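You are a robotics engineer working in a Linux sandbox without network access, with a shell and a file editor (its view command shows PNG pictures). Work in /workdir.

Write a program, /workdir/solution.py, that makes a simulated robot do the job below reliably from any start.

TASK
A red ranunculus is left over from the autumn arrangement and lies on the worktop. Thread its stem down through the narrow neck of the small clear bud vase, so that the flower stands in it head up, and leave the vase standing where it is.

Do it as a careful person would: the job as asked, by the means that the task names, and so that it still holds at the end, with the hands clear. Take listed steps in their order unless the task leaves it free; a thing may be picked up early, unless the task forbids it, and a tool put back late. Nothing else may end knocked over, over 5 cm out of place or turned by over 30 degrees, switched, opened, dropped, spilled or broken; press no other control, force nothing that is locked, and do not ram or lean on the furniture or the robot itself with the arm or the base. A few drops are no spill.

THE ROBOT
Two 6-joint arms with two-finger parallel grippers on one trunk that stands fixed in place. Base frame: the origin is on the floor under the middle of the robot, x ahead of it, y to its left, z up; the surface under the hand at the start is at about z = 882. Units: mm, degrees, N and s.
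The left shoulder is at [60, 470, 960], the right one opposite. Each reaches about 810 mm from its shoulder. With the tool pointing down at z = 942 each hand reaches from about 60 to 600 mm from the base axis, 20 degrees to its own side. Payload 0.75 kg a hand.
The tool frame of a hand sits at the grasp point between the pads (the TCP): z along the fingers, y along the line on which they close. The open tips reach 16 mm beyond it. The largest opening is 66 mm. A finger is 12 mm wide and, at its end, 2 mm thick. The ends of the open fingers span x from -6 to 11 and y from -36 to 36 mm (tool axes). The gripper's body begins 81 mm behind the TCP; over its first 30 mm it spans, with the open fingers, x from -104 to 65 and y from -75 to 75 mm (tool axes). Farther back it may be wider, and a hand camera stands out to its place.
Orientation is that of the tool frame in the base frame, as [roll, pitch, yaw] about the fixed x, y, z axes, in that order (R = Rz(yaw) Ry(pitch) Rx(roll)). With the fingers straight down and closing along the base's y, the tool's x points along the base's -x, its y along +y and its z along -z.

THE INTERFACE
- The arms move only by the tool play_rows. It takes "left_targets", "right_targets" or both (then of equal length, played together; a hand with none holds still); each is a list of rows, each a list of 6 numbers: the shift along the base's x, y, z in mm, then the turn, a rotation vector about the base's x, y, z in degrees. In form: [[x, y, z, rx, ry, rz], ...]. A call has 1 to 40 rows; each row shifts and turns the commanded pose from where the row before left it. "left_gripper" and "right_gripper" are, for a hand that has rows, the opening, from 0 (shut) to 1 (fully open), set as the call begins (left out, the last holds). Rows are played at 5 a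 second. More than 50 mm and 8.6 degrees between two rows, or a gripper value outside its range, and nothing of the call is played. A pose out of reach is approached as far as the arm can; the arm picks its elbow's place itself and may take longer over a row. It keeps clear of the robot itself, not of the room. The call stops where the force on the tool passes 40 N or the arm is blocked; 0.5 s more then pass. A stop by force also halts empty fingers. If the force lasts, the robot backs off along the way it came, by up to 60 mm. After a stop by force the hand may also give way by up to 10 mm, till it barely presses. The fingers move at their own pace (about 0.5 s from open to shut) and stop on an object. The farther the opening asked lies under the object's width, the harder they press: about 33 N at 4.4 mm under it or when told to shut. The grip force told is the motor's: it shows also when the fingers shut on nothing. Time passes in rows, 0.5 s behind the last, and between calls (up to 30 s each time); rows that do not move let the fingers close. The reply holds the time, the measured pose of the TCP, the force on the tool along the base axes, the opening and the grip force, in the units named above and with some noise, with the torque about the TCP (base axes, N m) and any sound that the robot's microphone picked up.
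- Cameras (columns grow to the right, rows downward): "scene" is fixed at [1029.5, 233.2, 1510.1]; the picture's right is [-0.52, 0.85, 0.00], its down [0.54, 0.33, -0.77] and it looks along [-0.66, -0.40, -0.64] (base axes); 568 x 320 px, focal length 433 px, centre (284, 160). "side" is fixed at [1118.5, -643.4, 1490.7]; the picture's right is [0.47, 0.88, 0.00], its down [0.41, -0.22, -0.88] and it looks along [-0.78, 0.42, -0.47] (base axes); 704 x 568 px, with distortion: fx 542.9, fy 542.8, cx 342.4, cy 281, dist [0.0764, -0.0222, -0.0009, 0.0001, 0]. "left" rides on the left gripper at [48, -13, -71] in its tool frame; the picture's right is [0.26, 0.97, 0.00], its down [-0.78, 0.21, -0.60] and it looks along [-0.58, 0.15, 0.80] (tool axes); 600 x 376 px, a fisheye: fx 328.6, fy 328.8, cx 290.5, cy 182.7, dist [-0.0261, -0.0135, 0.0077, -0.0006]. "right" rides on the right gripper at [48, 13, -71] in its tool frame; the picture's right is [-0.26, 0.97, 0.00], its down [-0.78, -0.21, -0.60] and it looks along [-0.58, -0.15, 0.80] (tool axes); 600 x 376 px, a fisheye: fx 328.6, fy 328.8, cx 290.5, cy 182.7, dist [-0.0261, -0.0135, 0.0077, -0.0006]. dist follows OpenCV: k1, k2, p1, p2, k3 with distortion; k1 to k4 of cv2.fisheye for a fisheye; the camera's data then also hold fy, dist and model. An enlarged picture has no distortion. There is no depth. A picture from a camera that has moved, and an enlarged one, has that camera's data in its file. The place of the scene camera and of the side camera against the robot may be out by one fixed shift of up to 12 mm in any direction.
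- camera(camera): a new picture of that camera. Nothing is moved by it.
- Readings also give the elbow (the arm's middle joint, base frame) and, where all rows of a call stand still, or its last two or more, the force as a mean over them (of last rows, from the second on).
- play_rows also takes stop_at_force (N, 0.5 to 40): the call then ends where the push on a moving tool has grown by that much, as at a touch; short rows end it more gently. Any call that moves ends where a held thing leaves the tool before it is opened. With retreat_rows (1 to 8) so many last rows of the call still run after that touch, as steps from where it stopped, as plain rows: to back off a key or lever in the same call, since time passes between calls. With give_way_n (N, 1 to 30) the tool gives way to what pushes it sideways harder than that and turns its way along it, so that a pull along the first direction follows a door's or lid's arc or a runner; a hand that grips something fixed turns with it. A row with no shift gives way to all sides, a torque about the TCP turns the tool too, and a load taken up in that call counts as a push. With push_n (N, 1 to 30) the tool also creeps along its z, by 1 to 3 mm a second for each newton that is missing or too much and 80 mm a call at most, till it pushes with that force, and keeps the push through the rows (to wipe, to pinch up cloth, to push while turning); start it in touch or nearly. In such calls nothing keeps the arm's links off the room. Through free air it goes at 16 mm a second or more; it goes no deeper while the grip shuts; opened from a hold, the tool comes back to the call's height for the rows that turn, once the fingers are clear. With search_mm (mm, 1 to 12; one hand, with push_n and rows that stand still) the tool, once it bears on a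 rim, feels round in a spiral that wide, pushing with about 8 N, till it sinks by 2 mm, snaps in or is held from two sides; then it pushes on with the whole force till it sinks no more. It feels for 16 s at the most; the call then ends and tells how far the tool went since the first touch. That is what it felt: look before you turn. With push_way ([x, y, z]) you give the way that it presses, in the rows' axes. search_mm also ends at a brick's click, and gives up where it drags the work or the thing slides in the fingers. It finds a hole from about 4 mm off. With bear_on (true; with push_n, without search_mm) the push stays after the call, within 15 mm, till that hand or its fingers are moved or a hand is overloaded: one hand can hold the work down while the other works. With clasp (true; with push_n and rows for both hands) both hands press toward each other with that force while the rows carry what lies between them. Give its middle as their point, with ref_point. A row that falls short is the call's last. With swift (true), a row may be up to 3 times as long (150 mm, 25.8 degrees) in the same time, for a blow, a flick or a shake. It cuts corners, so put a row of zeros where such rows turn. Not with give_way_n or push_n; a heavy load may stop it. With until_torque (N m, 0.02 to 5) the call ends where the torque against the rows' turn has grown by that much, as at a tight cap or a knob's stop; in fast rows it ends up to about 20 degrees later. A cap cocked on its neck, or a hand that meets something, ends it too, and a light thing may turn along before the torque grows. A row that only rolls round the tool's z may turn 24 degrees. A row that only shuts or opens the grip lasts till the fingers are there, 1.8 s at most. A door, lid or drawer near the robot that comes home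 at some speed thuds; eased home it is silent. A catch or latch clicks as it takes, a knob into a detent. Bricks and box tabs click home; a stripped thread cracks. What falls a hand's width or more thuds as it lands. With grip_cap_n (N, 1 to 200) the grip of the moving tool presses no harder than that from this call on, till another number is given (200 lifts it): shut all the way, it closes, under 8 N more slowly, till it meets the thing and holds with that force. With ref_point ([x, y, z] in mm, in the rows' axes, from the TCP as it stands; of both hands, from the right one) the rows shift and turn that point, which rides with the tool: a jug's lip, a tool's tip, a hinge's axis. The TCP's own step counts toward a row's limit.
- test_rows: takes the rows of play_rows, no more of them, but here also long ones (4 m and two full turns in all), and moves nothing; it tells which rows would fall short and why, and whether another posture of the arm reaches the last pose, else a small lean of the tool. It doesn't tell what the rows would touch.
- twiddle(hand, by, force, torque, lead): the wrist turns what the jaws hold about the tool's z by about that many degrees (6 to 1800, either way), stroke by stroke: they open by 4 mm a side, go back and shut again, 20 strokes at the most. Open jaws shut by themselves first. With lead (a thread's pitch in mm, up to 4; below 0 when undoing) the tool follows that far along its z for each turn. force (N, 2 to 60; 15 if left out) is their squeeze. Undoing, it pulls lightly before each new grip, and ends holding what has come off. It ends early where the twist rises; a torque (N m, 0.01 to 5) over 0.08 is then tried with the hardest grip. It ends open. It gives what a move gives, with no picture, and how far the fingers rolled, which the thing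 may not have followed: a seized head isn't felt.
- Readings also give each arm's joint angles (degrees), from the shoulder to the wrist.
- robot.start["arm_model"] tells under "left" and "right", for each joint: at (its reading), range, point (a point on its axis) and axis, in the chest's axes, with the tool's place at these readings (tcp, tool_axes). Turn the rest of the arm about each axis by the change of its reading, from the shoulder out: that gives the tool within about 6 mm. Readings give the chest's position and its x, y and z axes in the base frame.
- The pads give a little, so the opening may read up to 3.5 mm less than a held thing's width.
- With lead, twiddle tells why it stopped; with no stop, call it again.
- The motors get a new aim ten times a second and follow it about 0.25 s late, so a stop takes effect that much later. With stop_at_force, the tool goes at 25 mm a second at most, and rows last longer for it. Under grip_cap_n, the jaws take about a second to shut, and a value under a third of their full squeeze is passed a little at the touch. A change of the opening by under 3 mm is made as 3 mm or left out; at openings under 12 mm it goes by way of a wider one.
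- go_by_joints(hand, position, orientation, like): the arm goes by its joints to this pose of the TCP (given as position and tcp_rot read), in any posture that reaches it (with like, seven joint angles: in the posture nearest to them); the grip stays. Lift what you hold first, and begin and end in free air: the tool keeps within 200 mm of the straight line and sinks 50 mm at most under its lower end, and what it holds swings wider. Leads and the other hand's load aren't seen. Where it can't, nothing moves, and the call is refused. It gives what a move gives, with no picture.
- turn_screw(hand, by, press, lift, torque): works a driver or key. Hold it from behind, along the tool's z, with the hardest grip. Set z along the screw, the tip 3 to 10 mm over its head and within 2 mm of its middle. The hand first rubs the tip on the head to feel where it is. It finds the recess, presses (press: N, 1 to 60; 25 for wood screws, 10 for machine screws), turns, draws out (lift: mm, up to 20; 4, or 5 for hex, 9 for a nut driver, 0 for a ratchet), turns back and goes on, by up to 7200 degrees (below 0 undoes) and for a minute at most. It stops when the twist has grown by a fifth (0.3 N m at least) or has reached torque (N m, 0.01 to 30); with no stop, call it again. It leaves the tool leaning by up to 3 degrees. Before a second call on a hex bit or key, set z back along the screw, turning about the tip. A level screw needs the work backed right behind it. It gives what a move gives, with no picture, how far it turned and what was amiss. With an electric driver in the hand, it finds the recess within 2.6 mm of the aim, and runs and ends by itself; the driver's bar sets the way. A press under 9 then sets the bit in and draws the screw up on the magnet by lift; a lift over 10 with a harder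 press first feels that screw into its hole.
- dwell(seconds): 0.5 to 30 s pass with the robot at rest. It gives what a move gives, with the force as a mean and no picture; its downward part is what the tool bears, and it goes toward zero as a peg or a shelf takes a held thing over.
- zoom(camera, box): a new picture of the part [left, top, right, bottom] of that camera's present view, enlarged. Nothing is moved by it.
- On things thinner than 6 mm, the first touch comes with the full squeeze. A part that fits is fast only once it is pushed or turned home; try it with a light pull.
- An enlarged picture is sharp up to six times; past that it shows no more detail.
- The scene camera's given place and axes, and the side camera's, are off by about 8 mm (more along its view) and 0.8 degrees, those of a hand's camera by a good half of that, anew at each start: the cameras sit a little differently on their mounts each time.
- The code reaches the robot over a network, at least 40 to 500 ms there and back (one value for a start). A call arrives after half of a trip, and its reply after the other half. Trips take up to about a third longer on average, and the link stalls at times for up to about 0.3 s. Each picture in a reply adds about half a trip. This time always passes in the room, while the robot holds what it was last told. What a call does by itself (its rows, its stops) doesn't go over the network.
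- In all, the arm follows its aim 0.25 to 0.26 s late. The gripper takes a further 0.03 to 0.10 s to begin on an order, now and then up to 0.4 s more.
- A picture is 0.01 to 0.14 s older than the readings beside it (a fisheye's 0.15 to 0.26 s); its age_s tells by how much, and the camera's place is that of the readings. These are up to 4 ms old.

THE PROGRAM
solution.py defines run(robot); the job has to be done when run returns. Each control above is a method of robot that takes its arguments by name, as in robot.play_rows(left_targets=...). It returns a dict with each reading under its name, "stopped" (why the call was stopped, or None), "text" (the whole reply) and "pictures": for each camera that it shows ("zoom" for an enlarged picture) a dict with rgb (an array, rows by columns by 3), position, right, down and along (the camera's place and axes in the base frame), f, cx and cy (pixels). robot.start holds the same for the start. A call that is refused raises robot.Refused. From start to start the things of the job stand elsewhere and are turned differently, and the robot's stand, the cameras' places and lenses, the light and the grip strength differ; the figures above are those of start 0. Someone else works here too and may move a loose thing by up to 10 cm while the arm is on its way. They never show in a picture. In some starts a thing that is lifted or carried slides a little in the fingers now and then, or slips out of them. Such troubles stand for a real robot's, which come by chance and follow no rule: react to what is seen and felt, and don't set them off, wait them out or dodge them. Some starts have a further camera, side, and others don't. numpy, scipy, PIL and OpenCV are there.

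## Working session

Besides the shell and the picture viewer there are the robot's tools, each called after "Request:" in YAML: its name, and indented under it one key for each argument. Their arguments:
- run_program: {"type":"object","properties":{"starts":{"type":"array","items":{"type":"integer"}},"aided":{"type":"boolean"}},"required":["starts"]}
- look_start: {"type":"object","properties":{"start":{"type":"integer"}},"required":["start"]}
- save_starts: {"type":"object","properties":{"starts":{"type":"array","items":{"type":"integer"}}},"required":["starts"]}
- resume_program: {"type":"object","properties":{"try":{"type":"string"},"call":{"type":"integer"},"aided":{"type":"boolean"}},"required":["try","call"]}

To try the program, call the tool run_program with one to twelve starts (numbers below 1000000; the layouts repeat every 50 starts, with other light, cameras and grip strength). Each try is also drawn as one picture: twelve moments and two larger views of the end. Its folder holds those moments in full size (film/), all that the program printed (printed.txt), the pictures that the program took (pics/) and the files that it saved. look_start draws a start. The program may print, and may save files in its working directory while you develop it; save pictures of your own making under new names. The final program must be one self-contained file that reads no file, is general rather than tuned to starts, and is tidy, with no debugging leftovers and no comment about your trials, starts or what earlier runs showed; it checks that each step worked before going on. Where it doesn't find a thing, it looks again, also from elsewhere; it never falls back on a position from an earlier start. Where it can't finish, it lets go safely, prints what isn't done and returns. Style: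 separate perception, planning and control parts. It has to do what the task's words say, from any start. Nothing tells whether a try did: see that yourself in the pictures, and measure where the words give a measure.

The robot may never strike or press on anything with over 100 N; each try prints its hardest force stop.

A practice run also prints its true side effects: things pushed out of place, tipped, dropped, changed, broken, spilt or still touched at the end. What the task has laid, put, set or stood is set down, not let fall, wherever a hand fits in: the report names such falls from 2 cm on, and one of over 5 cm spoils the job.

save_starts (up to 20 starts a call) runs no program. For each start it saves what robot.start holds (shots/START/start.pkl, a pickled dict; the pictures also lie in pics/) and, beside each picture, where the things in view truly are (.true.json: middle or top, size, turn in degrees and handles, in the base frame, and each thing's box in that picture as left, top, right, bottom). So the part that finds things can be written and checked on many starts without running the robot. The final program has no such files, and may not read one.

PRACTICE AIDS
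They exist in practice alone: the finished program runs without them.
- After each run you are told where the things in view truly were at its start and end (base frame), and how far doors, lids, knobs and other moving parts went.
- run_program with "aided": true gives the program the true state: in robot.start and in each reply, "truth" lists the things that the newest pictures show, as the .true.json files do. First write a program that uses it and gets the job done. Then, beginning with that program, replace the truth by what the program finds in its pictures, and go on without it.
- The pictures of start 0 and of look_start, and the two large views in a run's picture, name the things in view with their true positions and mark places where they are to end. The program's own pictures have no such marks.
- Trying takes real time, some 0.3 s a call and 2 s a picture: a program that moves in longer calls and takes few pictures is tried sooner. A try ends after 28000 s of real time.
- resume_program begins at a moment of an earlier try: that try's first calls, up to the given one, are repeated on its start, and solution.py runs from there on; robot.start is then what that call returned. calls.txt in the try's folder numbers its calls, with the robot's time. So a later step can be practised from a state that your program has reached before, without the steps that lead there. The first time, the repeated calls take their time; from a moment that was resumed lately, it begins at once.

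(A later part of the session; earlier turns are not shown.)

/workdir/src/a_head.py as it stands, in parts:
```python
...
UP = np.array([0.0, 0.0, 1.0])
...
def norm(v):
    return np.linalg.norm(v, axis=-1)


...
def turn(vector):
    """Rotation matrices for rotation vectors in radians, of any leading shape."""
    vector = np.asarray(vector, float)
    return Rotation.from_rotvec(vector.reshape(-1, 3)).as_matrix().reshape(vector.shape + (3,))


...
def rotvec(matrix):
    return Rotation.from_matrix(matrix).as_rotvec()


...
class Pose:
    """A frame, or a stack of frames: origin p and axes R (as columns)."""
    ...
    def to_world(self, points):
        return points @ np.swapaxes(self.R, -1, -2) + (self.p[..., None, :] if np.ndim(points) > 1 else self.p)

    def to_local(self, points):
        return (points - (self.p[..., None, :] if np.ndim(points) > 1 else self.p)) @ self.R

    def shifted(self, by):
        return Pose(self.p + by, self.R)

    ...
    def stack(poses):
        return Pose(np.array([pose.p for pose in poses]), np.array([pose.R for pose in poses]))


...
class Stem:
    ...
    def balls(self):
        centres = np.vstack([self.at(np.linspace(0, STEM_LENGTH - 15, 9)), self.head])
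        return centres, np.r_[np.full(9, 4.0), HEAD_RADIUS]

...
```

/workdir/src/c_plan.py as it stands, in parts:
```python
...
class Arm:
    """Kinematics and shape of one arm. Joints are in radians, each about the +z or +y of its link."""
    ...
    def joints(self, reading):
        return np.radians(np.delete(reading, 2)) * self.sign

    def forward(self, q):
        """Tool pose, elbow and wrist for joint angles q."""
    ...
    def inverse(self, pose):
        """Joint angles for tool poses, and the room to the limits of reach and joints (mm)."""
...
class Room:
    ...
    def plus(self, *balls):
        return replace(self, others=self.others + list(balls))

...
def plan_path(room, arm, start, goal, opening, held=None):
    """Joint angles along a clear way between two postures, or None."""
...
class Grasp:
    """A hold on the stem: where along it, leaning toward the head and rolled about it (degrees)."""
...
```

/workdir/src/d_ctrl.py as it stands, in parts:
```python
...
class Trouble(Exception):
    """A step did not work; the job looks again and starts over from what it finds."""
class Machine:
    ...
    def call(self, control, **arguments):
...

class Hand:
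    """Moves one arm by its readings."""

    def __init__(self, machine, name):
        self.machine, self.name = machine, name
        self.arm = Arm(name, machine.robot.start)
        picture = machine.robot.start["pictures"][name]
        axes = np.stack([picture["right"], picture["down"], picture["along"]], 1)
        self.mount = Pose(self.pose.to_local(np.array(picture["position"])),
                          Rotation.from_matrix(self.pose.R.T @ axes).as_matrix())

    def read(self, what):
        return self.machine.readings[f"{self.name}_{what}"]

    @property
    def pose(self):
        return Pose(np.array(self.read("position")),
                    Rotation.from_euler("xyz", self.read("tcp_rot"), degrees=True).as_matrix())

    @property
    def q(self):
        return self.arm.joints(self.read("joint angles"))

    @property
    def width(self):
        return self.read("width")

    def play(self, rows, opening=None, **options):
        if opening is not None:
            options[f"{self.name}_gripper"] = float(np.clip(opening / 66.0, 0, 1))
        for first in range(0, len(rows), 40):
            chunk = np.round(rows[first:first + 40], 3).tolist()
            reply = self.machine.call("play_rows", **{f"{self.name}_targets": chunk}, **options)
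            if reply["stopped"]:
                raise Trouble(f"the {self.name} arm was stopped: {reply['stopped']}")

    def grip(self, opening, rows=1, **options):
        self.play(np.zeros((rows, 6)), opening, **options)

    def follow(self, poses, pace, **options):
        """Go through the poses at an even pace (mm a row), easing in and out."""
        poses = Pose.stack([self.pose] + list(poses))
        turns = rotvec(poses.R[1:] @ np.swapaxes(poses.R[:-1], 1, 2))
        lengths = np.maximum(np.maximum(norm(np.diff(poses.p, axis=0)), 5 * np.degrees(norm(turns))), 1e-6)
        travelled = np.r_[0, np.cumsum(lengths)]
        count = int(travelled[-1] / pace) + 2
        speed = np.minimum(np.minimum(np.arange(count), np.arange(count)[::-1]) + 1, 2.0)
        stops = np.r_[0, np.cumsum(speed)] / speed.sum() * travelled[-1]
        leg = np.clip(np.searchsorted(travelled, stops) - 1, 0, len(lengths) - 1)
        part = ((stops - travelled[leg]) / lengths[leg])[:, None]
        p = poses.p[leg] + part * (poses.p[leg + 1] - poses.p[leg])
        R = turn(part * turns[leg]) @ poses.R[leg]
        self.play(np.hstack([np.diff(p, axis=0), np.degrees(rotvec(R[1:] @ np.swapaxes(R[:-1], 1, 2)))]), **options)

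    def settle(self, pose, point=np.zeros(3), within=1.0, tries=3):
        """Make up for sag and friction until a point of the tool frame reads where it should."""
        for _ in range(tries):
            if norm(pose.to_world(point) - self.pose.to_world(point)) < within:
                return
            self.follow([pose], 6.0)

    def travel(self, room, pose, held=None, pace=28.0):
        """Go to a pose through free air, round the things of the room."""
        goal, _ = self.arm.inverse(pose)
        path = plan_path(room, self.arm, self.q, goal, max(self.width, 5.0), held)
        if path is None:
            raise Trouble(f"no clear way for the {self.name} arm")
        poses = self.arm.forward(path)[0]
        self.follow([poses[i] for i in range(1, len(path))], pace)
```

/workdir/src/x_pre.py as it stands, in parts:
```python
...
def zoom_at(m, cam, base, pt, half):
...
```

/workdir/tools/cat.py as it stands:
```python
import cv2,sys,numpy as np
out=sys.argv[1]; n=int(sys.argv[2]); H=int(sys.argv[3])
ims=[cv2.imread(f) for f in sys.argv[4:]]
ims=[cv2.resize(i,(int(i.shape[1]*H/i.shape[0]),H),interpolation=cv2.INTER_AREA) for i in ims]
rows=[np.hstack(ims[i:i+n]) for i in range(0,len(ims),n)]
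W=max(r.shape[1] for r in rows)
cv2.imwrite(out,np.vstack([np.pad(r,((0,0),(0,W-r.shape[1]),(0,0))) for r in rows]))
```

Request:
run_program:
  starts: [0,14,16]
  aided: true

```text
start 0: the program ran to its end; ended at 71 s after 43 calls; force stops 0; side effects: none; picture: runs/008_start0/film.png
truly, at the start (base frame, mm): ranunculus middle [510.0, -31.0, 893.0], turned 115.0 degrees; bud vase top [601.0, 129.0, 892.0], turned -36.0 degrees; food waste caddy handle middle [436.0, 300.0, 1033.0], turned to -94.0 degrees (shut -94.0, open 94.0); food waste caddy lid middle [531.0, 300.0, 1075.0], turned to -0.0 degrees (shut 0.0, open 108.0); food waste caddy middle [530.0, 300.0, 974.0], turned 90.0 degrees; bud vase middle [601.0, 129.0, 955.0], turned -36.0 degrees
truly, at the end (base frame, mm): ranunculus middle [510.0, -31.0, 893.0], turned 115.0 degrees; bud vase top [601.0, 129.0, 892.0], turned -36.0 degrees; food waste caddy lid middle [531.0, 300.0, 1075.0], turned to -0.0 degrees (shut 0.0, open 108.0); food waste caddy handle middle [436.0, 300.0, 1033.0], turned to -94.0 degrees (shut -94.0, open 94.0); hob plus key middle [852.0, -392.0, 883.0], slid to -0.0 (shut 0.0, open 2.0); hob minus key middle [852.0, -432.0, 883.0], slid to -0.0 (shut 0.0, open 2.0); food waste caddy middle [530.0, 300.0, 974.0], turned 90.0 degrees; hob front zone key middle [852.0, -488.0, 883.0], slid to -0.0 (shut 0.0, open 2.0); bud vase middle [601.0, 129.0, 955.0], turned -36.0 degrees; leaf mist bottle middle [920.0, 0.0, 992.0], turned 110.0 degrees; leaf mist bottle trigger middle [930.0, -29.0, 1060.0], turned to -0.0 degrees (shut 0.0, open 20.0); ranunculus middle [1002.0, -157.0, 893.0], turned 73.0 degrees; hob large zone key middle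 [852.0, -572.0, 883.0], slid to -0.0 (shut 0.0, open 2.0)
truly, parts that move: food waste caddy handle turns from -94 (shut) to 94 (open) degrees: -94 at the start, -94 to -94 on the way, -94 at the end; food waste caddy lid turns from 0 (shut) to 108 (open) degrees: -0 at the start, -0 to -0 on the way, -0 at the end; hob plus key slides from 0 (shut) to 2 (open) mm: -0 at the start, -0 to -0 on the way, -0 at the end; hob minus key slides from 0 (shut) to 2 (open) mm: -0 at the start, -0 to -0 on the way, -0 at the end; leaf mist bottle trigger turns from 0 (shut) to 20 (open) degrees: -0 at the start, -0 to -0 on the way, -0 at the end; hob rear zone key slides from 0 (shut) to 2 (open) mm: -0 at the start, -0 to -0 on the way, -0 at the end; hob large zone key slides from 0 (shut) to 2 (open) mm: -0 at the start, -0 to -0 on the way, -0 at the end; hob front zone key slides from 0 (shut) to 2 (open) mm: -0 at the start, -0 to -0 on the way, -0 at the end
r [ 20.   0.  70.   0. 100.   0.] lo [[-0.3, 0.1, -0.3, -0.1, -0.4, -0.4], [-0.3, 0.2, -0.4, -0.1, -0.3, -0.3]] hi [[-0.0, 1.8, 1.0, 0.3, 0.5, -0.1], [0.3, 2.2, 0.7, 0.1, 0.4, 0.3]]
r [20. 40. 50. 20. 70.  0.] lo [[-0.2, 0.5, -0.4, -0.3, -0.1, -0.0], [-0.2, 0.1, -0.6, -0.5, 0.3, -0.1]] hi [[0.2, 2.9, 0.5, 0.1, 0.5, 0.2], [0.3, 3.0, 1.2, 0.0, 0.1, 0.4]]
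l [-60. -10.  80.   0. 100.   0.] lo [[-0.3, -0.0, -0.1, -0.2, 0.1, -0.2], [-0.1, 0.1, 0.0, -0.2, -0.4, -0.3]] hi [[0.2, 1.7, 0.7, 0.1, 0.3, 0.2], [0.1, 1.4, 0.7, 0.1, 0.6, 0.2]]
l [-50.  15.  60.   0.  70.   0.] lo [[-0.4, 0.6, -0.8, 0.2, -0.3, -0.6], [-0.3, 0.3, 0.0, -0.1, -0.2, -0.7]] hi [[0.2, 2.1, 1.3, 0.3, 0.9, 0.3], [-0.2, 2.1, 0.6, 0.6, 0.8, 0.0]]
l [-50.  38.  42.   0.  72.   0.] lo [[-0.1, -0.1, 0.9, -0.3, -0.4, -0.2], [-0.2, 0.5, -0.2, 0.1, -0.1, -0.2]] hi [[0.2, 2.2, 1.9, 0.2, -0.3, 0.2], [0.2, 2.9, 0.9, 0.2, 0.4, 0.0]]
l [-45.  28.  45.  40.  55. 150.] lo [[-0.1, 0.1, 0.4, -0.6, 0.0, 0.0], [-0.1, 0.4, 0.5, -0.4, -0.4, -0.1]] hi [[0.1, 2.7, 0.5, 0.0, 0.5, 0.0], [0.3, 2.3, 0.8, -0.2, 0.4, 0.1]]
l [-50.   0.  80.  70.  70. 100.] lo [[-0.1, 0.1, -0.2, -0.5, -0.2, -0.1], [-0.4, 0.4, -0.1, -0.5, 0.2, -0.0]] hi [[-0.0, 1.8, 1.0, -0.0, 0.5, 0.2], [0.2, 1.9, 0.6, -0.2, 0.5, 0.1]]

start 14: the program ran to its end; ended at 60 s after 43 calls; force stops 0; side effects: none; picture: runs/008_start14/film.png
truly, at the start (base frame, mm): ranunculus middle [510.0, -81.0, 893.0], turned 115.0 degrees; bud vase top [507.0, 71.0, 892.0], turned -40.0 degrees; food waste caddy handle middle [436.0, 250.0, 1033.0], turned to -94.0 degrees (shut -94.0, open 94.0); food waste caddy lid middle [531.0, 250.0, 1075.0], turned to -0.0 degrees (shut 0.0, open 108.0); bud vase middle [507.0, 71.0, 955.0], turned -40.0 degrees; food waste caddy middle [530.0, 250.0, 974.0], turned 90.0 degrees
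truly, at the end (base frame, mm): ranunculus middle [510.0, -81.0, 893.0], turned 115.0 degrees; bud vase top [507.0, 71.0, 892.0], turned -40.0 degrees; food waste caddy lid middle [531.0, 250.0, 1075.0], turned to -0.0 degrees (shut 0.0, open 108.0); food waste caddy handle middle [436.0, 250.0, 1033.0], turned to -94.0 degrees (shut -94.0, open 94.0); food waste caddy middle [530.0, 250.0, 974.0], turned 90.0 degrees; hob plus key middle [852.0, -442.0, 883.0], slid to -0.0 (shut 0.0, open 2.0); bud vase middle [507.0, 71.0, 955.0], turned -40.0 degrees; leaf mist bottle middle [920.0, -50.0, 992.0], turned 110.0 degrees; hob minus key middle [852.0, -482.0, 883.0], slid to -0.0 (shut 0.0, open 2.0); leaf mist bottle trigger middle [930.0, -79.0, 1060.0], turned to -0.0 degrees (shut 0.0, open 20.0); ranunculus middle [1002.0, -207.0, 893.0], turned 73.0 degrees; hob front zone key middle [852.0, -538.0, 883.0], slid to -0.0 (shut 0.0, open 2.0); hob rear zone key middle [852.0, -580.0, 883.0], slid to -0.0 (shut 0.0, open 2.0)
truly, parts that move: food waste caddy handle turns from -94 (shut) to 94 (open) degrees: -94 at the start, -94 to -94 on the way, -94 at the end; food waste caddy lid turns from 0 (shut) to 108 (open) degrees: -0 at the start, -0 to -0 on the way, -0 at the end; hob plus key slides from 0 (shut) to 2 (open) mm: -0 at the start, -0 to -0 on the way, -0 at the end; leaf mist bottle trigger turns from 0 (shut) to 20 (open) degrees: -0 at the start, -0 to -0 on the way, -0 at the end; hob minus key slides from 0 (shut) to 2 (open) mm: -0 at the start, -0 to -0 on the way, -0 at the end; hob front zone key slides from 0 (shut) to 2 (open) mm: -0 at the start, -0 to -0 on the way, -0 at the end; hob rear zone key slides from 0 (shut) to 2 (open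) mm: -0 at the start, -0 to -0 on the way, -0 at the end
r [ 20.   0.  70.   0. 100.   0.] lo [[-0.1, -0.5, 0.3, -0.2, -0.1, -0.1], [-0.2, -0.1, 0.2, -0.2, -0.2, -0.3]] hi [[0.2, 1.8, 0.8, 0.3, 0.3, 0.1], [0.3, 1.6, 0.9, -0.0, 0.5, 0.2]]
r [20. 40. 50. 20. 70.  0.] lo [[-0.1, 0.5, -0.3, -0.4, 0.1, -0.2], [-0.1, 0.1, -0.3, -0.6, 0.0, -0.5]] hi [[0.2, 2.7, 0.5, 0.1, 0.6, 0.3], [0.1, 3.1, 1.3, 0.2, 0.1, 0.4]]
l [-60. -10.  80.   0. 100.   0.] lo [[-0.2, -0.6, 0.7, -0.2, -0.3, -0.3], [-0.2, -0.1, -0.2, -0.2, -0.4, -0.1]] hi [[0.1, 1.7, 0.8, 0.4, -0.1, 0.2], [0.3, 1.7, 1.2, 0.0, 0.0, 0.2]]
l [-50.  15.  60.   0.  70.   0.] lo [[-0.0, -0.0, -0.0, -0.4, -0.3, 0.1], [-0.2, -0.1, 0.7, -0.1, -0.8, -0.1]] hi [[0.2, 2.4, 0.9, 0.4, 0.6, 0.2], [0.3, 2.1, 1.5, 0.1, 0.0, 0.2]]
l [-50.  38.  42.   0.  72.   0.] lo [[-0.1, 0.1, 0.5, -0.2, -0.5, -0.2], [-0.2, 0.4, -0.1, -0.1, -0.5, -0.2]] hi [[0.1, 2.5, 1.1, 0.2, -0.2, 0.0], [0.2, 3.1, 0.8, 0.1, 0.4, 0.3]]
l [-45.  28.  45.  40.  55. 150.] lo [[-0.2, 0.5, -0.4, -0.5, 0.0, -0.0], [-0.1, 0.7, -1.1, -0.9, 0.0, -0.4]] hi [[0.4, 2.7, 0.8, -0.5, 0.6, 0.8], [-0.1, 3.4, 0.4, 0.1, 0.5, 0.6]]
l [-50.   0.  80.  70.  70. 100.] lo [[0.0, -0.1, 0.4, -0.7, -0.3, -0.0], [0.0, -0.2, -0.2, -0.6, -0.2, -0.6]] hi [[0.1, 2.2, 0.5, 0.1, 0.4, -0.3], [0.0, 2.0, 1.4, 0.1, 0.3, 0.1]]

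start 16: the program ran to its end; ended at 64 s after 43 calls; force stops 0; side effects: none; picture: runs/008_start16/film.png
truly, at the start (base frame, mm): ranunculus middle [510.0, -31.0, 893.0], turned 115.0 degrees; bud vase top [573.0, 116.0, 892.0], turned 93.0 degrees; food waste caddy handle middle [436.0, 300.0, 1033.0], turned to -94.0 degrees (shut -94.0, open 94.0); food waste caddy lid middle [531.0, 300.0, 1075.0], turned to -0.0 degrees (shut 0.0, open 108.0); food waste caddy middle [530.0, 300.0, 974.0], turned 90.0 degrees; bud vase middle [573.0, 116.0, 955.0], turned 93.0 degrees
truly, at the end (base frame, mm): ranunculus middle [510.0, -31.0, 893.0], turned 115.0 degrees; bud vase top [573.0, 116.0, 892.0], turned 93.0 degrees; food waste caddy lid middle [531.0, 300.0, 1075.0], turned to -0.0 degrees (shut 0.0, open 108.0); food waste caddy handle middle [436.0, 300.0, 1033.0], turned to -94.0 degrees (shut -94.0, open 94.0); hob plus key middle [852.0, -391.0, 883.0], slid to -0.0 (shut 0.0, open 2.0); food waste caddy middle [530.0, 300.0, 974.0], turned 90.0 degrees; hob minus key middle [852.0, -431.0, 883.0], slid to -0.0 (shut 0.0, open 2.0); hob front zone key middle [852.0, -487.0, 883.0], slid to -0.0 (shut 0.0, open 2.0); bud vase middle [573.0, 116.0, 955.0], turned 93.0 degrees; leaf mist bottle middle [920.0, 0.0, 992.0], turned 110.0 degrees; hob rear zone key middle [852.0, -529.0, 883.0], slid to -0.0 (shut 0.0, open 2.0); ranunculus middle [1002.0, -156.0, 893.0], turned 73.0 degrees
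truly, parts that move: food waste caddy handle turns from -94 (shut) to 94 (open) degrees: -94 at the start, -94 to -94 on the way, -94 at the end; food waste caddy lid turns from 0 (shut) to 108 (open) degrees: -0 at the start, -0 to -0 on the way, -0 at the end; hob plus key slides from 0 (shut) to 2 (open) mm: -0 at the start, -0 to -0 on the way, -0 at the end; hob minus key slides from 0 (shut) to 2 (open) mm: -0 at the start, -0 to -0 on the way, -0 at the end; hob front zone key slides from 0 (shut) to 2 (open) mm: -0 at the start, -0 to -0 on the way, -0 at the end; hob rear zone key slides from 0 (shut) to 2 (open) mm: -0 at the start, -0 to -0 on the way, -0 at the end; hob large zone key slides from 0 (shut) to 2 (open) mm: -0 at the start, -0 to -0 on the way, -0 at the end
r [ 20.   0.  70.   0. 100.   0.] lo [[-0.0, 0.1, -0.0, -0.3, -0.2, 0.1], [-0.4, 0.3, -0.0, -0.1, -0.3, -0.2]] hi [[0.2, 1.9, 0.7, 0.2, 0.2, 0.1], [0.0, 1.9, 0.5, 0.5, 0.5, -0.1]]
r [20. 40. 50. 20. 70.  0.] lo [[-0.3, 0.1, 0.5, -0.3, 0.2, -0.2], [-0.3, 0.5, -0.7, -0.2, 0.2, -0.1]] hi [[-0.1, 2.8, 0.0, 0.5, 0.2, -0.3], [0.1, 3.1, 0.5, 0.1, 0.5, 0.2]]
l [-60. -10.  80.   0. 100.   0.] lo [[-0.4, 0.2, -0.6, -0.0, -0.0, -0.4], [-0.4, 0.1, 0.0, 0.1, -0.2, -0.1]] hi [[0.0, 1.9, 0.5, 0.3, 0.6, 0.1], [0.2, 1.5, 0.4, 0.1, 0.6, 0.1]]
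l [-50.  15.  60.   0.  70.   0.] lo [[-0.1, -0.1, 0.5, -0.1, -0.1, -0.0], [-0.3, 0.1, -0.1, -0.3, -0.2, -0.3]] hi [[0.0, 2.4, 1.1, 0.4, -0.1, 0.0], [0.1, 2.5, 1.1, 0.4, 0.2, 0.2]]
l [-50.  38.  42.   0.  72.   0.] lo [[-0.2, 0.0, 0.4, -0.1, 0.2, -0.4], [-0.2, 0.3, -0.0, -0.1, -0.4, -0.3]] hi [[0.1, 2.8, 0.6, 0.4, 0.1, 0.2], [0.2, 3.0, 0.8, 0.4, 0.2, 0.2]]
l [-45.  28.  45.  40.  55. 150.] lo [[0.1, 0.4, -0.3, -0.7, 0.2, 0.3], [0.0, 0.0, 0.8, -0.2, -0.9, -0.8]] hi [[0.0, 3.1, 0.3, 0.1, 0.7, 0.2], [-0.0, 2.5, 1.4, 0.4, 0.4, -0.1]]
l [-50.   0.  80.  70.  70. 100.] lo [[-0.3, -0.0, -0.3, -0.5, 0.0, -0.3], [-0.2, 0.5, -0.4, -0.4, -0.2, 0.2]] hi [[0.1, 2.1, 0.7, -0.4, 0.7, 0.5], [0.1, 2.4, 0.1, -0.2, 0.7, 0.3]]
```

```bash
cd /workdir; python3 - <<'E'
s=open('src/d_ctrl.py').read()
i=s.index("class Hand:")
s=s[:i]+'''class Hand:
    """Moves one arm. Its soft joints lag behind their commands by a band of friction and sag,
    so the command is kept at that edge of the band toward which each joint has to go."""

    def __init__(self, machine, name):
        self.machine, self.name = machine, name
        self.arm = Arm(name, machine.robot.start)
        picture = machine.robot.start["pictures"][name]
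        axes = np.stack([picture["right"], picture["down"], picture["along"]], 1)
        self.mount = Pose(self.pose.to_local(np.array(picture["position"])),
                          Rotation.from_matrix(self.pose.R.T @ axes).as_matrix())
        self.command = None
        self.band = self.usual_band(self.q)

    def read(self, what):
        return self.machine.readings[f"{self.name}_{what}"]

    @property
    def pose(self):
        return Pose(np.array(self.read("position")),
                    Rotation.from_euler("xyz", self.read("tcp_rot"), degrees=True).as_matrix())

    @property
    def q(self):
        return self.arm.joints(self.read("joint angles"))

    @property
    def width(self):
        return self.read("width")

    @staticmethod
    def usual_band(q):
        """Reading less command, for joints that rise and for joints that fall."""
        return np.radians([[-0.15, 0.3, 0.0, -0.2, -0.1, -0.15],
                           [0.15, 1.7 + 0.025 * np.degrees(q[1]), 0.7, 0.1, 0.35, 0.15]])

    def take_command(self):
        """Make the commanded pose known by giving one outright, where the arm stands."""
        self.band = self.usual_band(self.q)
        command = self.q - self.band.mean(0)
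        pose = self.arm.forward(command)[0]
        self.machine.call("go_by_joints", hand=self.name, position=pose.p.tolist(),
                          orientation=Rotation.from_matrix(pose.R).as_euler("xyz", degrees=True).tolist(),
                          like=self.read("joint angles"))
        self.command = command

    def play(self, rows, opening=None, **options):
        if opening is not None:
            options[f"{self.name}_gripper"] = float(np.clip(opening / 66.0, 0, 1))
        for first in range(0, len(rows), 40):
            chunk = np.round(rows[first:first + 40], 4).tolist()
            reply = self.machine.call("play_rows", **{f"{self.name}_targets": chunk}, **options)
            if reply["stopped"] or any(self.name in key and "reach" in key for key in reply):
                self.command = None
                raise Trouble(f"the {self.name} arm did not get there: {reply['stopped'] or 'out of reach'}")

    def grip(self, opening, rows=1, **options):
        self.play(np.zeros((rows, 6)), opening, **options)

    def rows_along(self, commands, pace):
        """Rows through joint commands at an even pace (mm a row), easing in and out."""
        poses = self.arm.forward(commands)[0]
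        turns = np.degrees(norm(rotvec(poses.R[1:] @ np.swapaxes(poses.R[:-1], 1, 2))))
        lengths = np.maximum(norm(np.diff(poses.p, axis=0)), 5 * turns) + 1e-6
        travelled = np.r_[0, np.cumsum(lengths)]
        count = int(travelled[-1] / pace) + 2
        speed = np.minimum(np.minimum(np.arange(count), np.arange(count)[::-1]) + 1, 2.0)
        stops = np.r_[0, np.cumsum(speed)] / speed.sum() * travelled[-1]
        poses = self.arm.forward(np.stack([np.interp(stops, travelled, joint) for joint in commands.T], 1))[0]
        return np.hstack([np.diff(poses.p, axis=0), np.degrees(rotvec(poses.R[1:] @ np.swapaxes(poses.R[:-1], 1, 2)))])

    def follow(self, path, pace, **options):
        """Take the joints along a path that begins near where they are."""
        if self.command is None:
            self.take_command()
        before = self.q
        lag = before - self.command
        band = np.array([np.minimum(self.band[0], lag), np.maximum(self.band[1], lag)])
        commands, heading = [self.command], np.zeros(6)
        for last, q in zip(np.vstack([before, path]), path):
            self.band = band + self.usual_band(q) - self.usual_band(before)
            lag = np.clip(lag - 12 * (q - last), *self.band)
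            heading = 0.7 * heading + (q - last)
            commands.append(q - lag)
        self.play(self.rows_along(np.array(commands), pace), **options)
        self.command = commands[-1]
        at_edge = np.array([(lag <= self.band[0]) & (heading > 0), (lag >= self.band[1]) & (heading < 0)])
        moved = np.abs(self.q - before) > np.radians(0.25)
        self.band = np.where(at_edge & moved, self.q - self.command, self.band)

    def move(self, pose, pace=10.0, **options):
        """Go straight to a pose near by."""
        here = self.pose
        twist = rotvec(pose.R @ here.R.T)
        t = np.linspace(0, 1, int(max(norm(pose.p - here.p), 200 * norm(twist)) / 5) + 2)[1:, None]
        path, room = self.arm.inverse(Pose(here.p + t * (pose.p - here.p), turn(t * twist) @ here.R))
        if room[-1] < -6 or np.abs(np.diff(np.vstack([self.q, path]), axis=0)).max() > np.radians(25):
            raise Trouble(f"the {self.name} arm cannot go straight there")
        self.follow(path, pace, **options)

    def settle(self, pose, point=np.zeros(3), within=1.5, tries=3):
        """Go on toward a pose until a point of the tool frame reads where it should."""
        for _ in range(tries):
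            if norm(pose.to_world(point) - self.pose.to_world(point)) < within:
                return
            self.move(pose)

    def travel(self, room, pose, held=None, pace=28.0):
        """Go to a pose through free air, round the things of the room."""
        goal, reach = self.arm.inverse(pose)
        path = plan_path(room, self.arm, self.q, goal, max(self.width, 5.0), held) if reach > -6 else None
        if path is None:
            raise Trouble(f"no clear way for the {self.name} arm")
        self.band = self.usual_band(self.q)
        self.follow(path, pace)
'''
open('src/d_ctrl.py','w').write(s)
E
cat > src/x_body.py <<'E'
        def e(h, gp, tag): print(f"{tag:10s}", m.readings['t'], (h.pose.p - gp.p).round(1), np.degrees(h.q - h.arm.inverse(gp)[0]).round(1), h.width)
        H = Rh
        gp = Grasp(H.arm, 100, 0, 0).pose(stem)
        H.travel(room.plus(L.arm.balls(L.q)), gp.shifted(50 * UP)); e(H, gp.shifted(50 * UP), 'travel')
        H.grip(50)
        for s in (100, 112, 122, 130, 138, 146, 152, 158, 164):
            gp = Grasp(H.arm, s, 0, 0).pose(stem)
            if s == 100: H.move(gp.shifted(15 * UP)); e(H, gp.shifted(15 * UP), 'above')
            H.move(gp); e(H, gp, f's{s}')
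            H.settle(gp); e(H, gp, 'settled')
            H.grip(0, 8, grip_cap_n=6); print('WIDTH', s, H.width)
            zoom_at(m, 'scene', robot.start['pictures']['scene'], gp.p, 60)
            H.grip(45, 3)
    finally:
        pickle.dump((robot.start, log), open('log.pkl', 'wb'))
E
cat src/a_head.py src/c_plan.py src/d_ctrl.py src/x_pre.py src/x_body.py > solution.py
```

```text
(no output)
```

Request:
run_program:
  starts: [29]
  aided: true

```text
start 29: the program ran to its end; ended at 88 s after 50 calls; force stops 0; side effects: none; picture: runs/009_start29/film.png
truly, at the start (base frame, mm): ranunculus middle [460.0, -81.0, 893.0], turned 115.0 degrees; bud vase top [573.0, 63.0, 892.0], turned 163.0 degrees; food waste caddy handle middle [386.0, 250.0, 1033.0], turned to -94.0 degrees (shut -94.0, open 94.0); food waste caddy lid middle [481.0, 250.0, 1075.0], turned to -0.0 degrees (shut 0.0, open 108.0); food waste caddy middle [480.0, 250.0, 974.0], turned 90.0 degrees; bud vase middle [573.0, 63.0, 955.0], turned 163.0 degrees
truly, at the end (base frame, mm): ranunculus middle [445.0, -77.0, 892.0], turned 53.0 degrees; bud vase top [573.0, 63.0, 892.0], turned 163.0 degrees; food waste caddy handle middle [386.0, 250.0, 1033.0], turned to -94.0 degrees (shut -94.0, open 94.0); bud vase middle [573.0, 63.0, 955.0], turned 163.0 degrees; food waste caddy lid middle [481.0, 250.0, 1075.0], turned to -0.0 degrees (shut 0.0, open 108.0); food waste caddy middle [480.0, 250.0, 974.0], turned 90.0 degrees
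truly, parts that move: food waste caddy handle turns from -94 (shut) to 94 (open) degrees: -94 at the start, -94 to -94 on the way, -94 at the end; food waste caddy lid turns from 0 (shut) to 108 (open) degrees: -0 at the start, -0 to -0 on the way, -0 at the end; leaf mist bottle trigger turns from 0 (shut) to 20 (open) degrees: -0 at the start, -0 to -0 on the way, -0 at the end
travel     3.5 [-0.9 -0.8 -1.1] [ 0.  -0.6  1.3 -0.1 -0.9 -0.1] 66.0
above      6.2 [-1.   0.1 -5.6] [ 0.   0.1  0.8  0.3 -0.7  0.1] 50.1
s100       7.4 [1.4 0.2 0.7] [-0.1  0.4 -1.  -0.   0.7 -0. ] 50.1
settled    11.5 [ 0.4 -0.3 -1.3] [-0.1  0.   0.3  0.3 -0.4 -0.3] 50.1
WIDTH 100 3.2
s112       19.7 [ 0.3 -0.3  2.3] [-0.  -0.1 -0.1  0.1  0.1 -0. ] 44.9
settled    23.0 [ 0.7  0.2 -0.1] [-0.   0.1 -0.1 -0.  -0.2  0.1] 44.9
WIDTH 112 3.6
s122       30.8 [ 0.1  0.1 -0.5] [ 0.  -0.   0.1 -0.  -0.2 -0.1] 45.2
settled    30.8 [ 0.1  0.1 -0.5] [ 0.  -0.   0.1 -0.  -0.2 -0.1] 45.2
WIDTH 122 4.4
s130       38.7 [ 1.1  1.  -0.6] [ 0.1  0.5 -0.7 -0.1  0.2  0.2] 44.5
settled    42.6 [-0.7 -1.5  1.3] [-0.  -0.4  0.5  0.  -0.1  0. ] 44.5
WIDTH 130 4.9
s138       49.9 [ 1.2 -1.1  0.1] [-0.1 -0.2  0.3 -0.3 -0.3  0.1] 44.9
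settled    51.0 [-0.9 -0.3 -0.7] [ 0.  -0.   0.2  0.  -0.1  0.1] 44.9
WIDTH 138 2.9
s146       58.7 [ 0.  -0.7 -1.3] [-0.1  0.   0.3  0.2 -0.2 -0.5] 44.9
settled    58.7 [ 0.  -0.7 -1.3] [-0.1  0.   0.3  0.2 -0.2 -0.5] 44.9
WIDTH 146 2.9
s152       66.2 [-0.5  1.  -0.1] [ 0.3  0.1 -0.1 -0.3  0.   0.5] 45.2
settled    66.2 [-0.5  1.  -0.1] [ 0.3  0.1 -0.1 -0.3  0.   0.5] 45.2
WIDTH 152 3.0
s158       74.2 [ 0.6 -1.   0.5] [-0.2 -0.2  0.2  0.2 -0.1 -0.1] 45.1
settled    74.2 [ 0.6 -1.   0.5] [-0.2 -0.2  0.2  0.2 -0.1 -0.1] 45.1
WIDTH 158 3.0
s164       81.4 [ 0.2 -0.9  0.2] [-0.1 -0.1  0.2  0.2 -0.  -0.3] 45.2
settled    81.4 [ 0.2 -0.9  0.2] [-0.1 -0.1  0.2  0.2 -0.  -0.3] 45.2
WIDTH 164 3.1
```

```bash
cd /workdir; python3 - <<'E'
import cv2,glob,numpy as np
ims=[cv2.imread(f)[:,84:484] for f in sorted(glob.glob('runs/009_start29/pics/*zoom.png'))]
cv2.imwrite('view/a.png',np.vstack([np.hstack(ims[i:i+3]) for i in (0,3,6)]))
E
```

```text
(no output)
```

View /workdir/view/a.png

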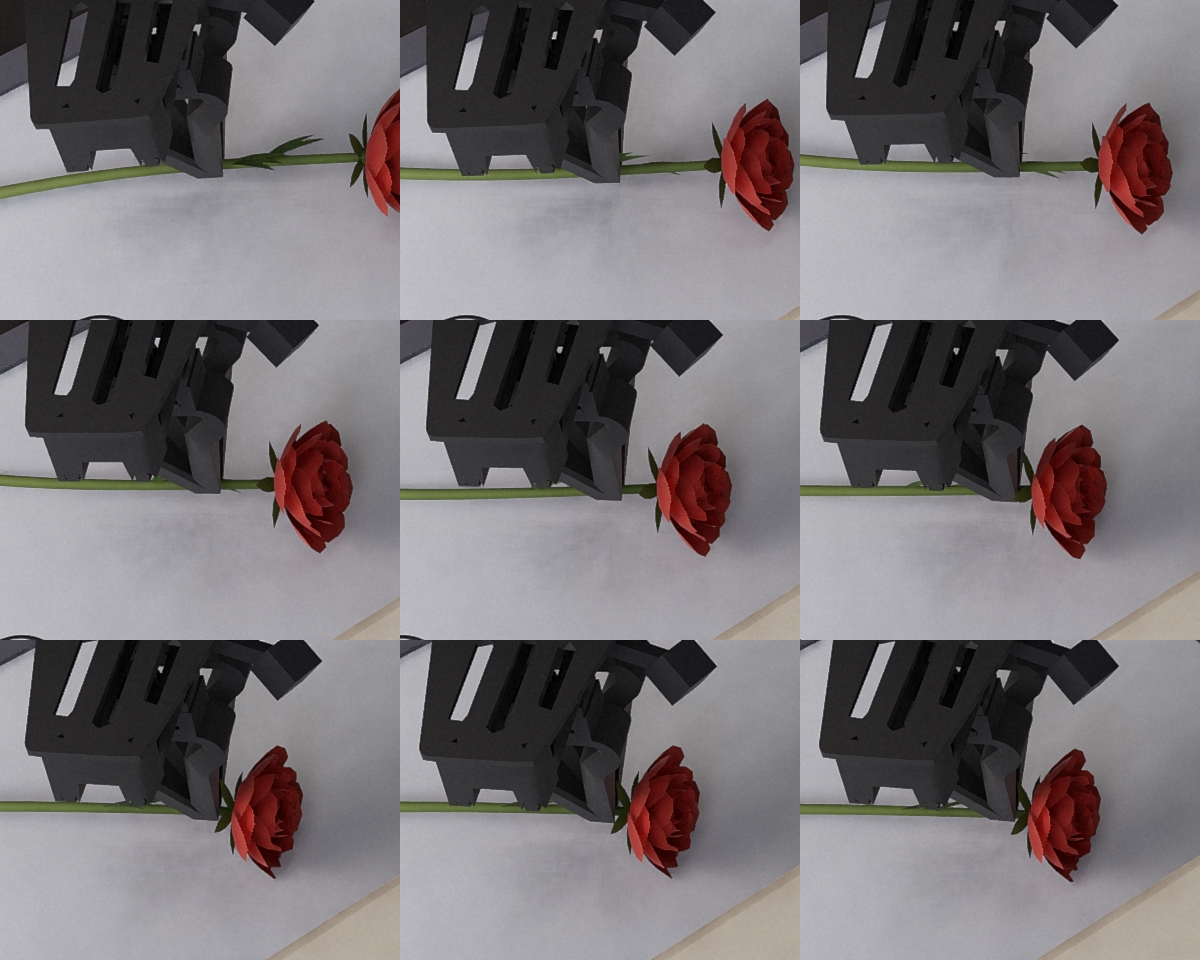

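```bash
cd /workdir; python3 tools/cat.py view/a.png 3 376 runs/005_start0/pics/{038,039,044}_zoom.png runs/005_start5/pics/{038,040,044}_zoom.png; ls runs/005_start5/pics | grep zoom.png
```

```text
024_zoom.png
037_zoom.png
038_zoom.png
039_zoom.png
043_zoom.png[ WARN:0@0.038] global loadsave.cpp:275 findDecoder imread_('runs/005_start5/pics/040_zoom.png'): can't open/read file: check file path/integrity
[ WARN:0@0.038] global loadsave.cpp:275 findDecoder imread_('runs/005_start5/pics/044_zoom.png'): can't open/read file: check file path/integrity
Traceback (most recent call last):
  File "/workdir/tools/cat.py", line 4, in <module>
    ims=[cv2.resize(i,(int(i.shape[1]*H/i.shape[0]),H),interpolation=cv2.INTER_AREA) for i in ims]
                           ^^^^^^^
AttributeError: 'NoneType' object has no attribute 'shape'
```

View /workdir/view/a.png

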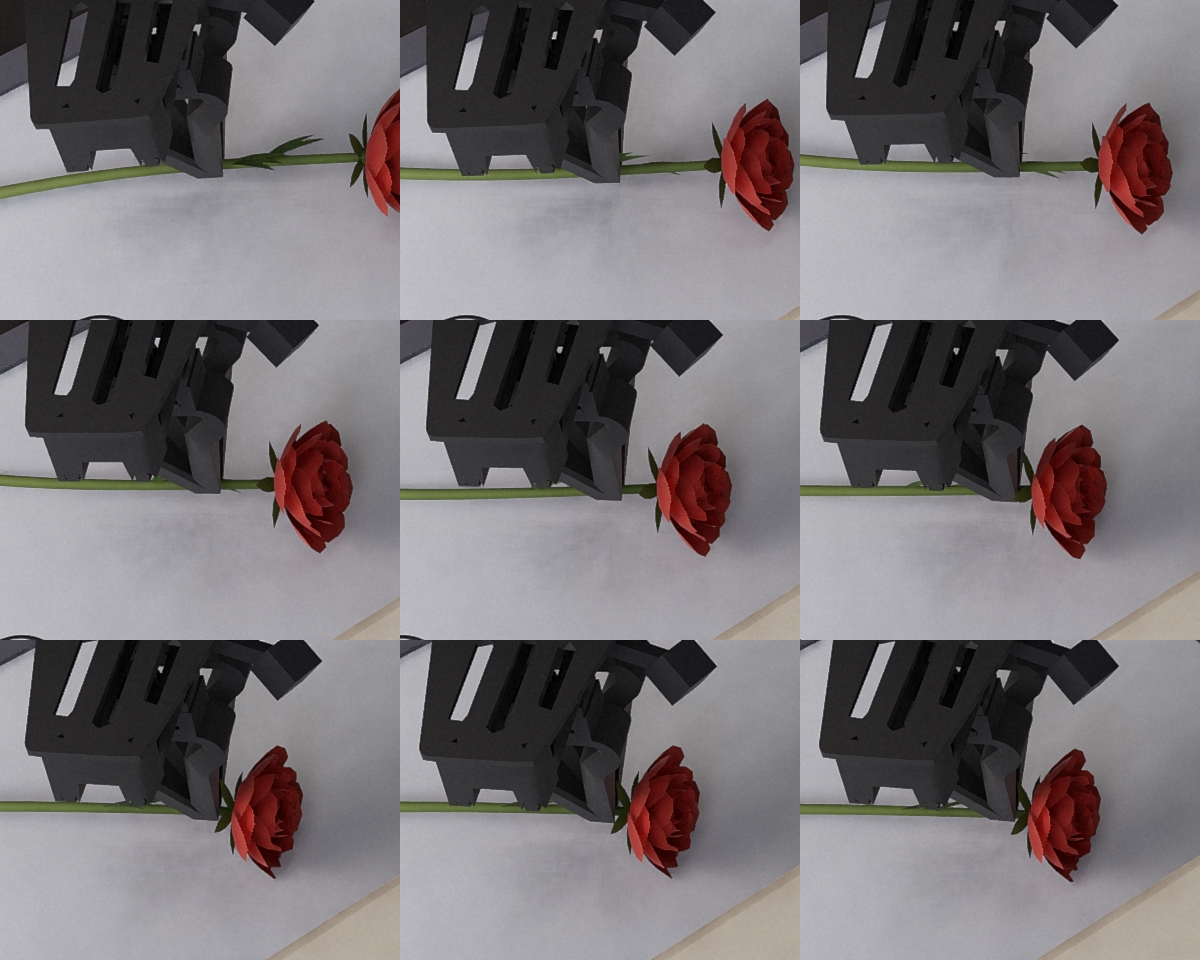

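```bash
cd /workdir; python3 tools/cat.py view/b.png 3 340 runs/005_start0/pics/{038,039,044}_zoom.png runs/005_start5/pics/{037,039,043}_zoom.png
```

```text
(no output)
```

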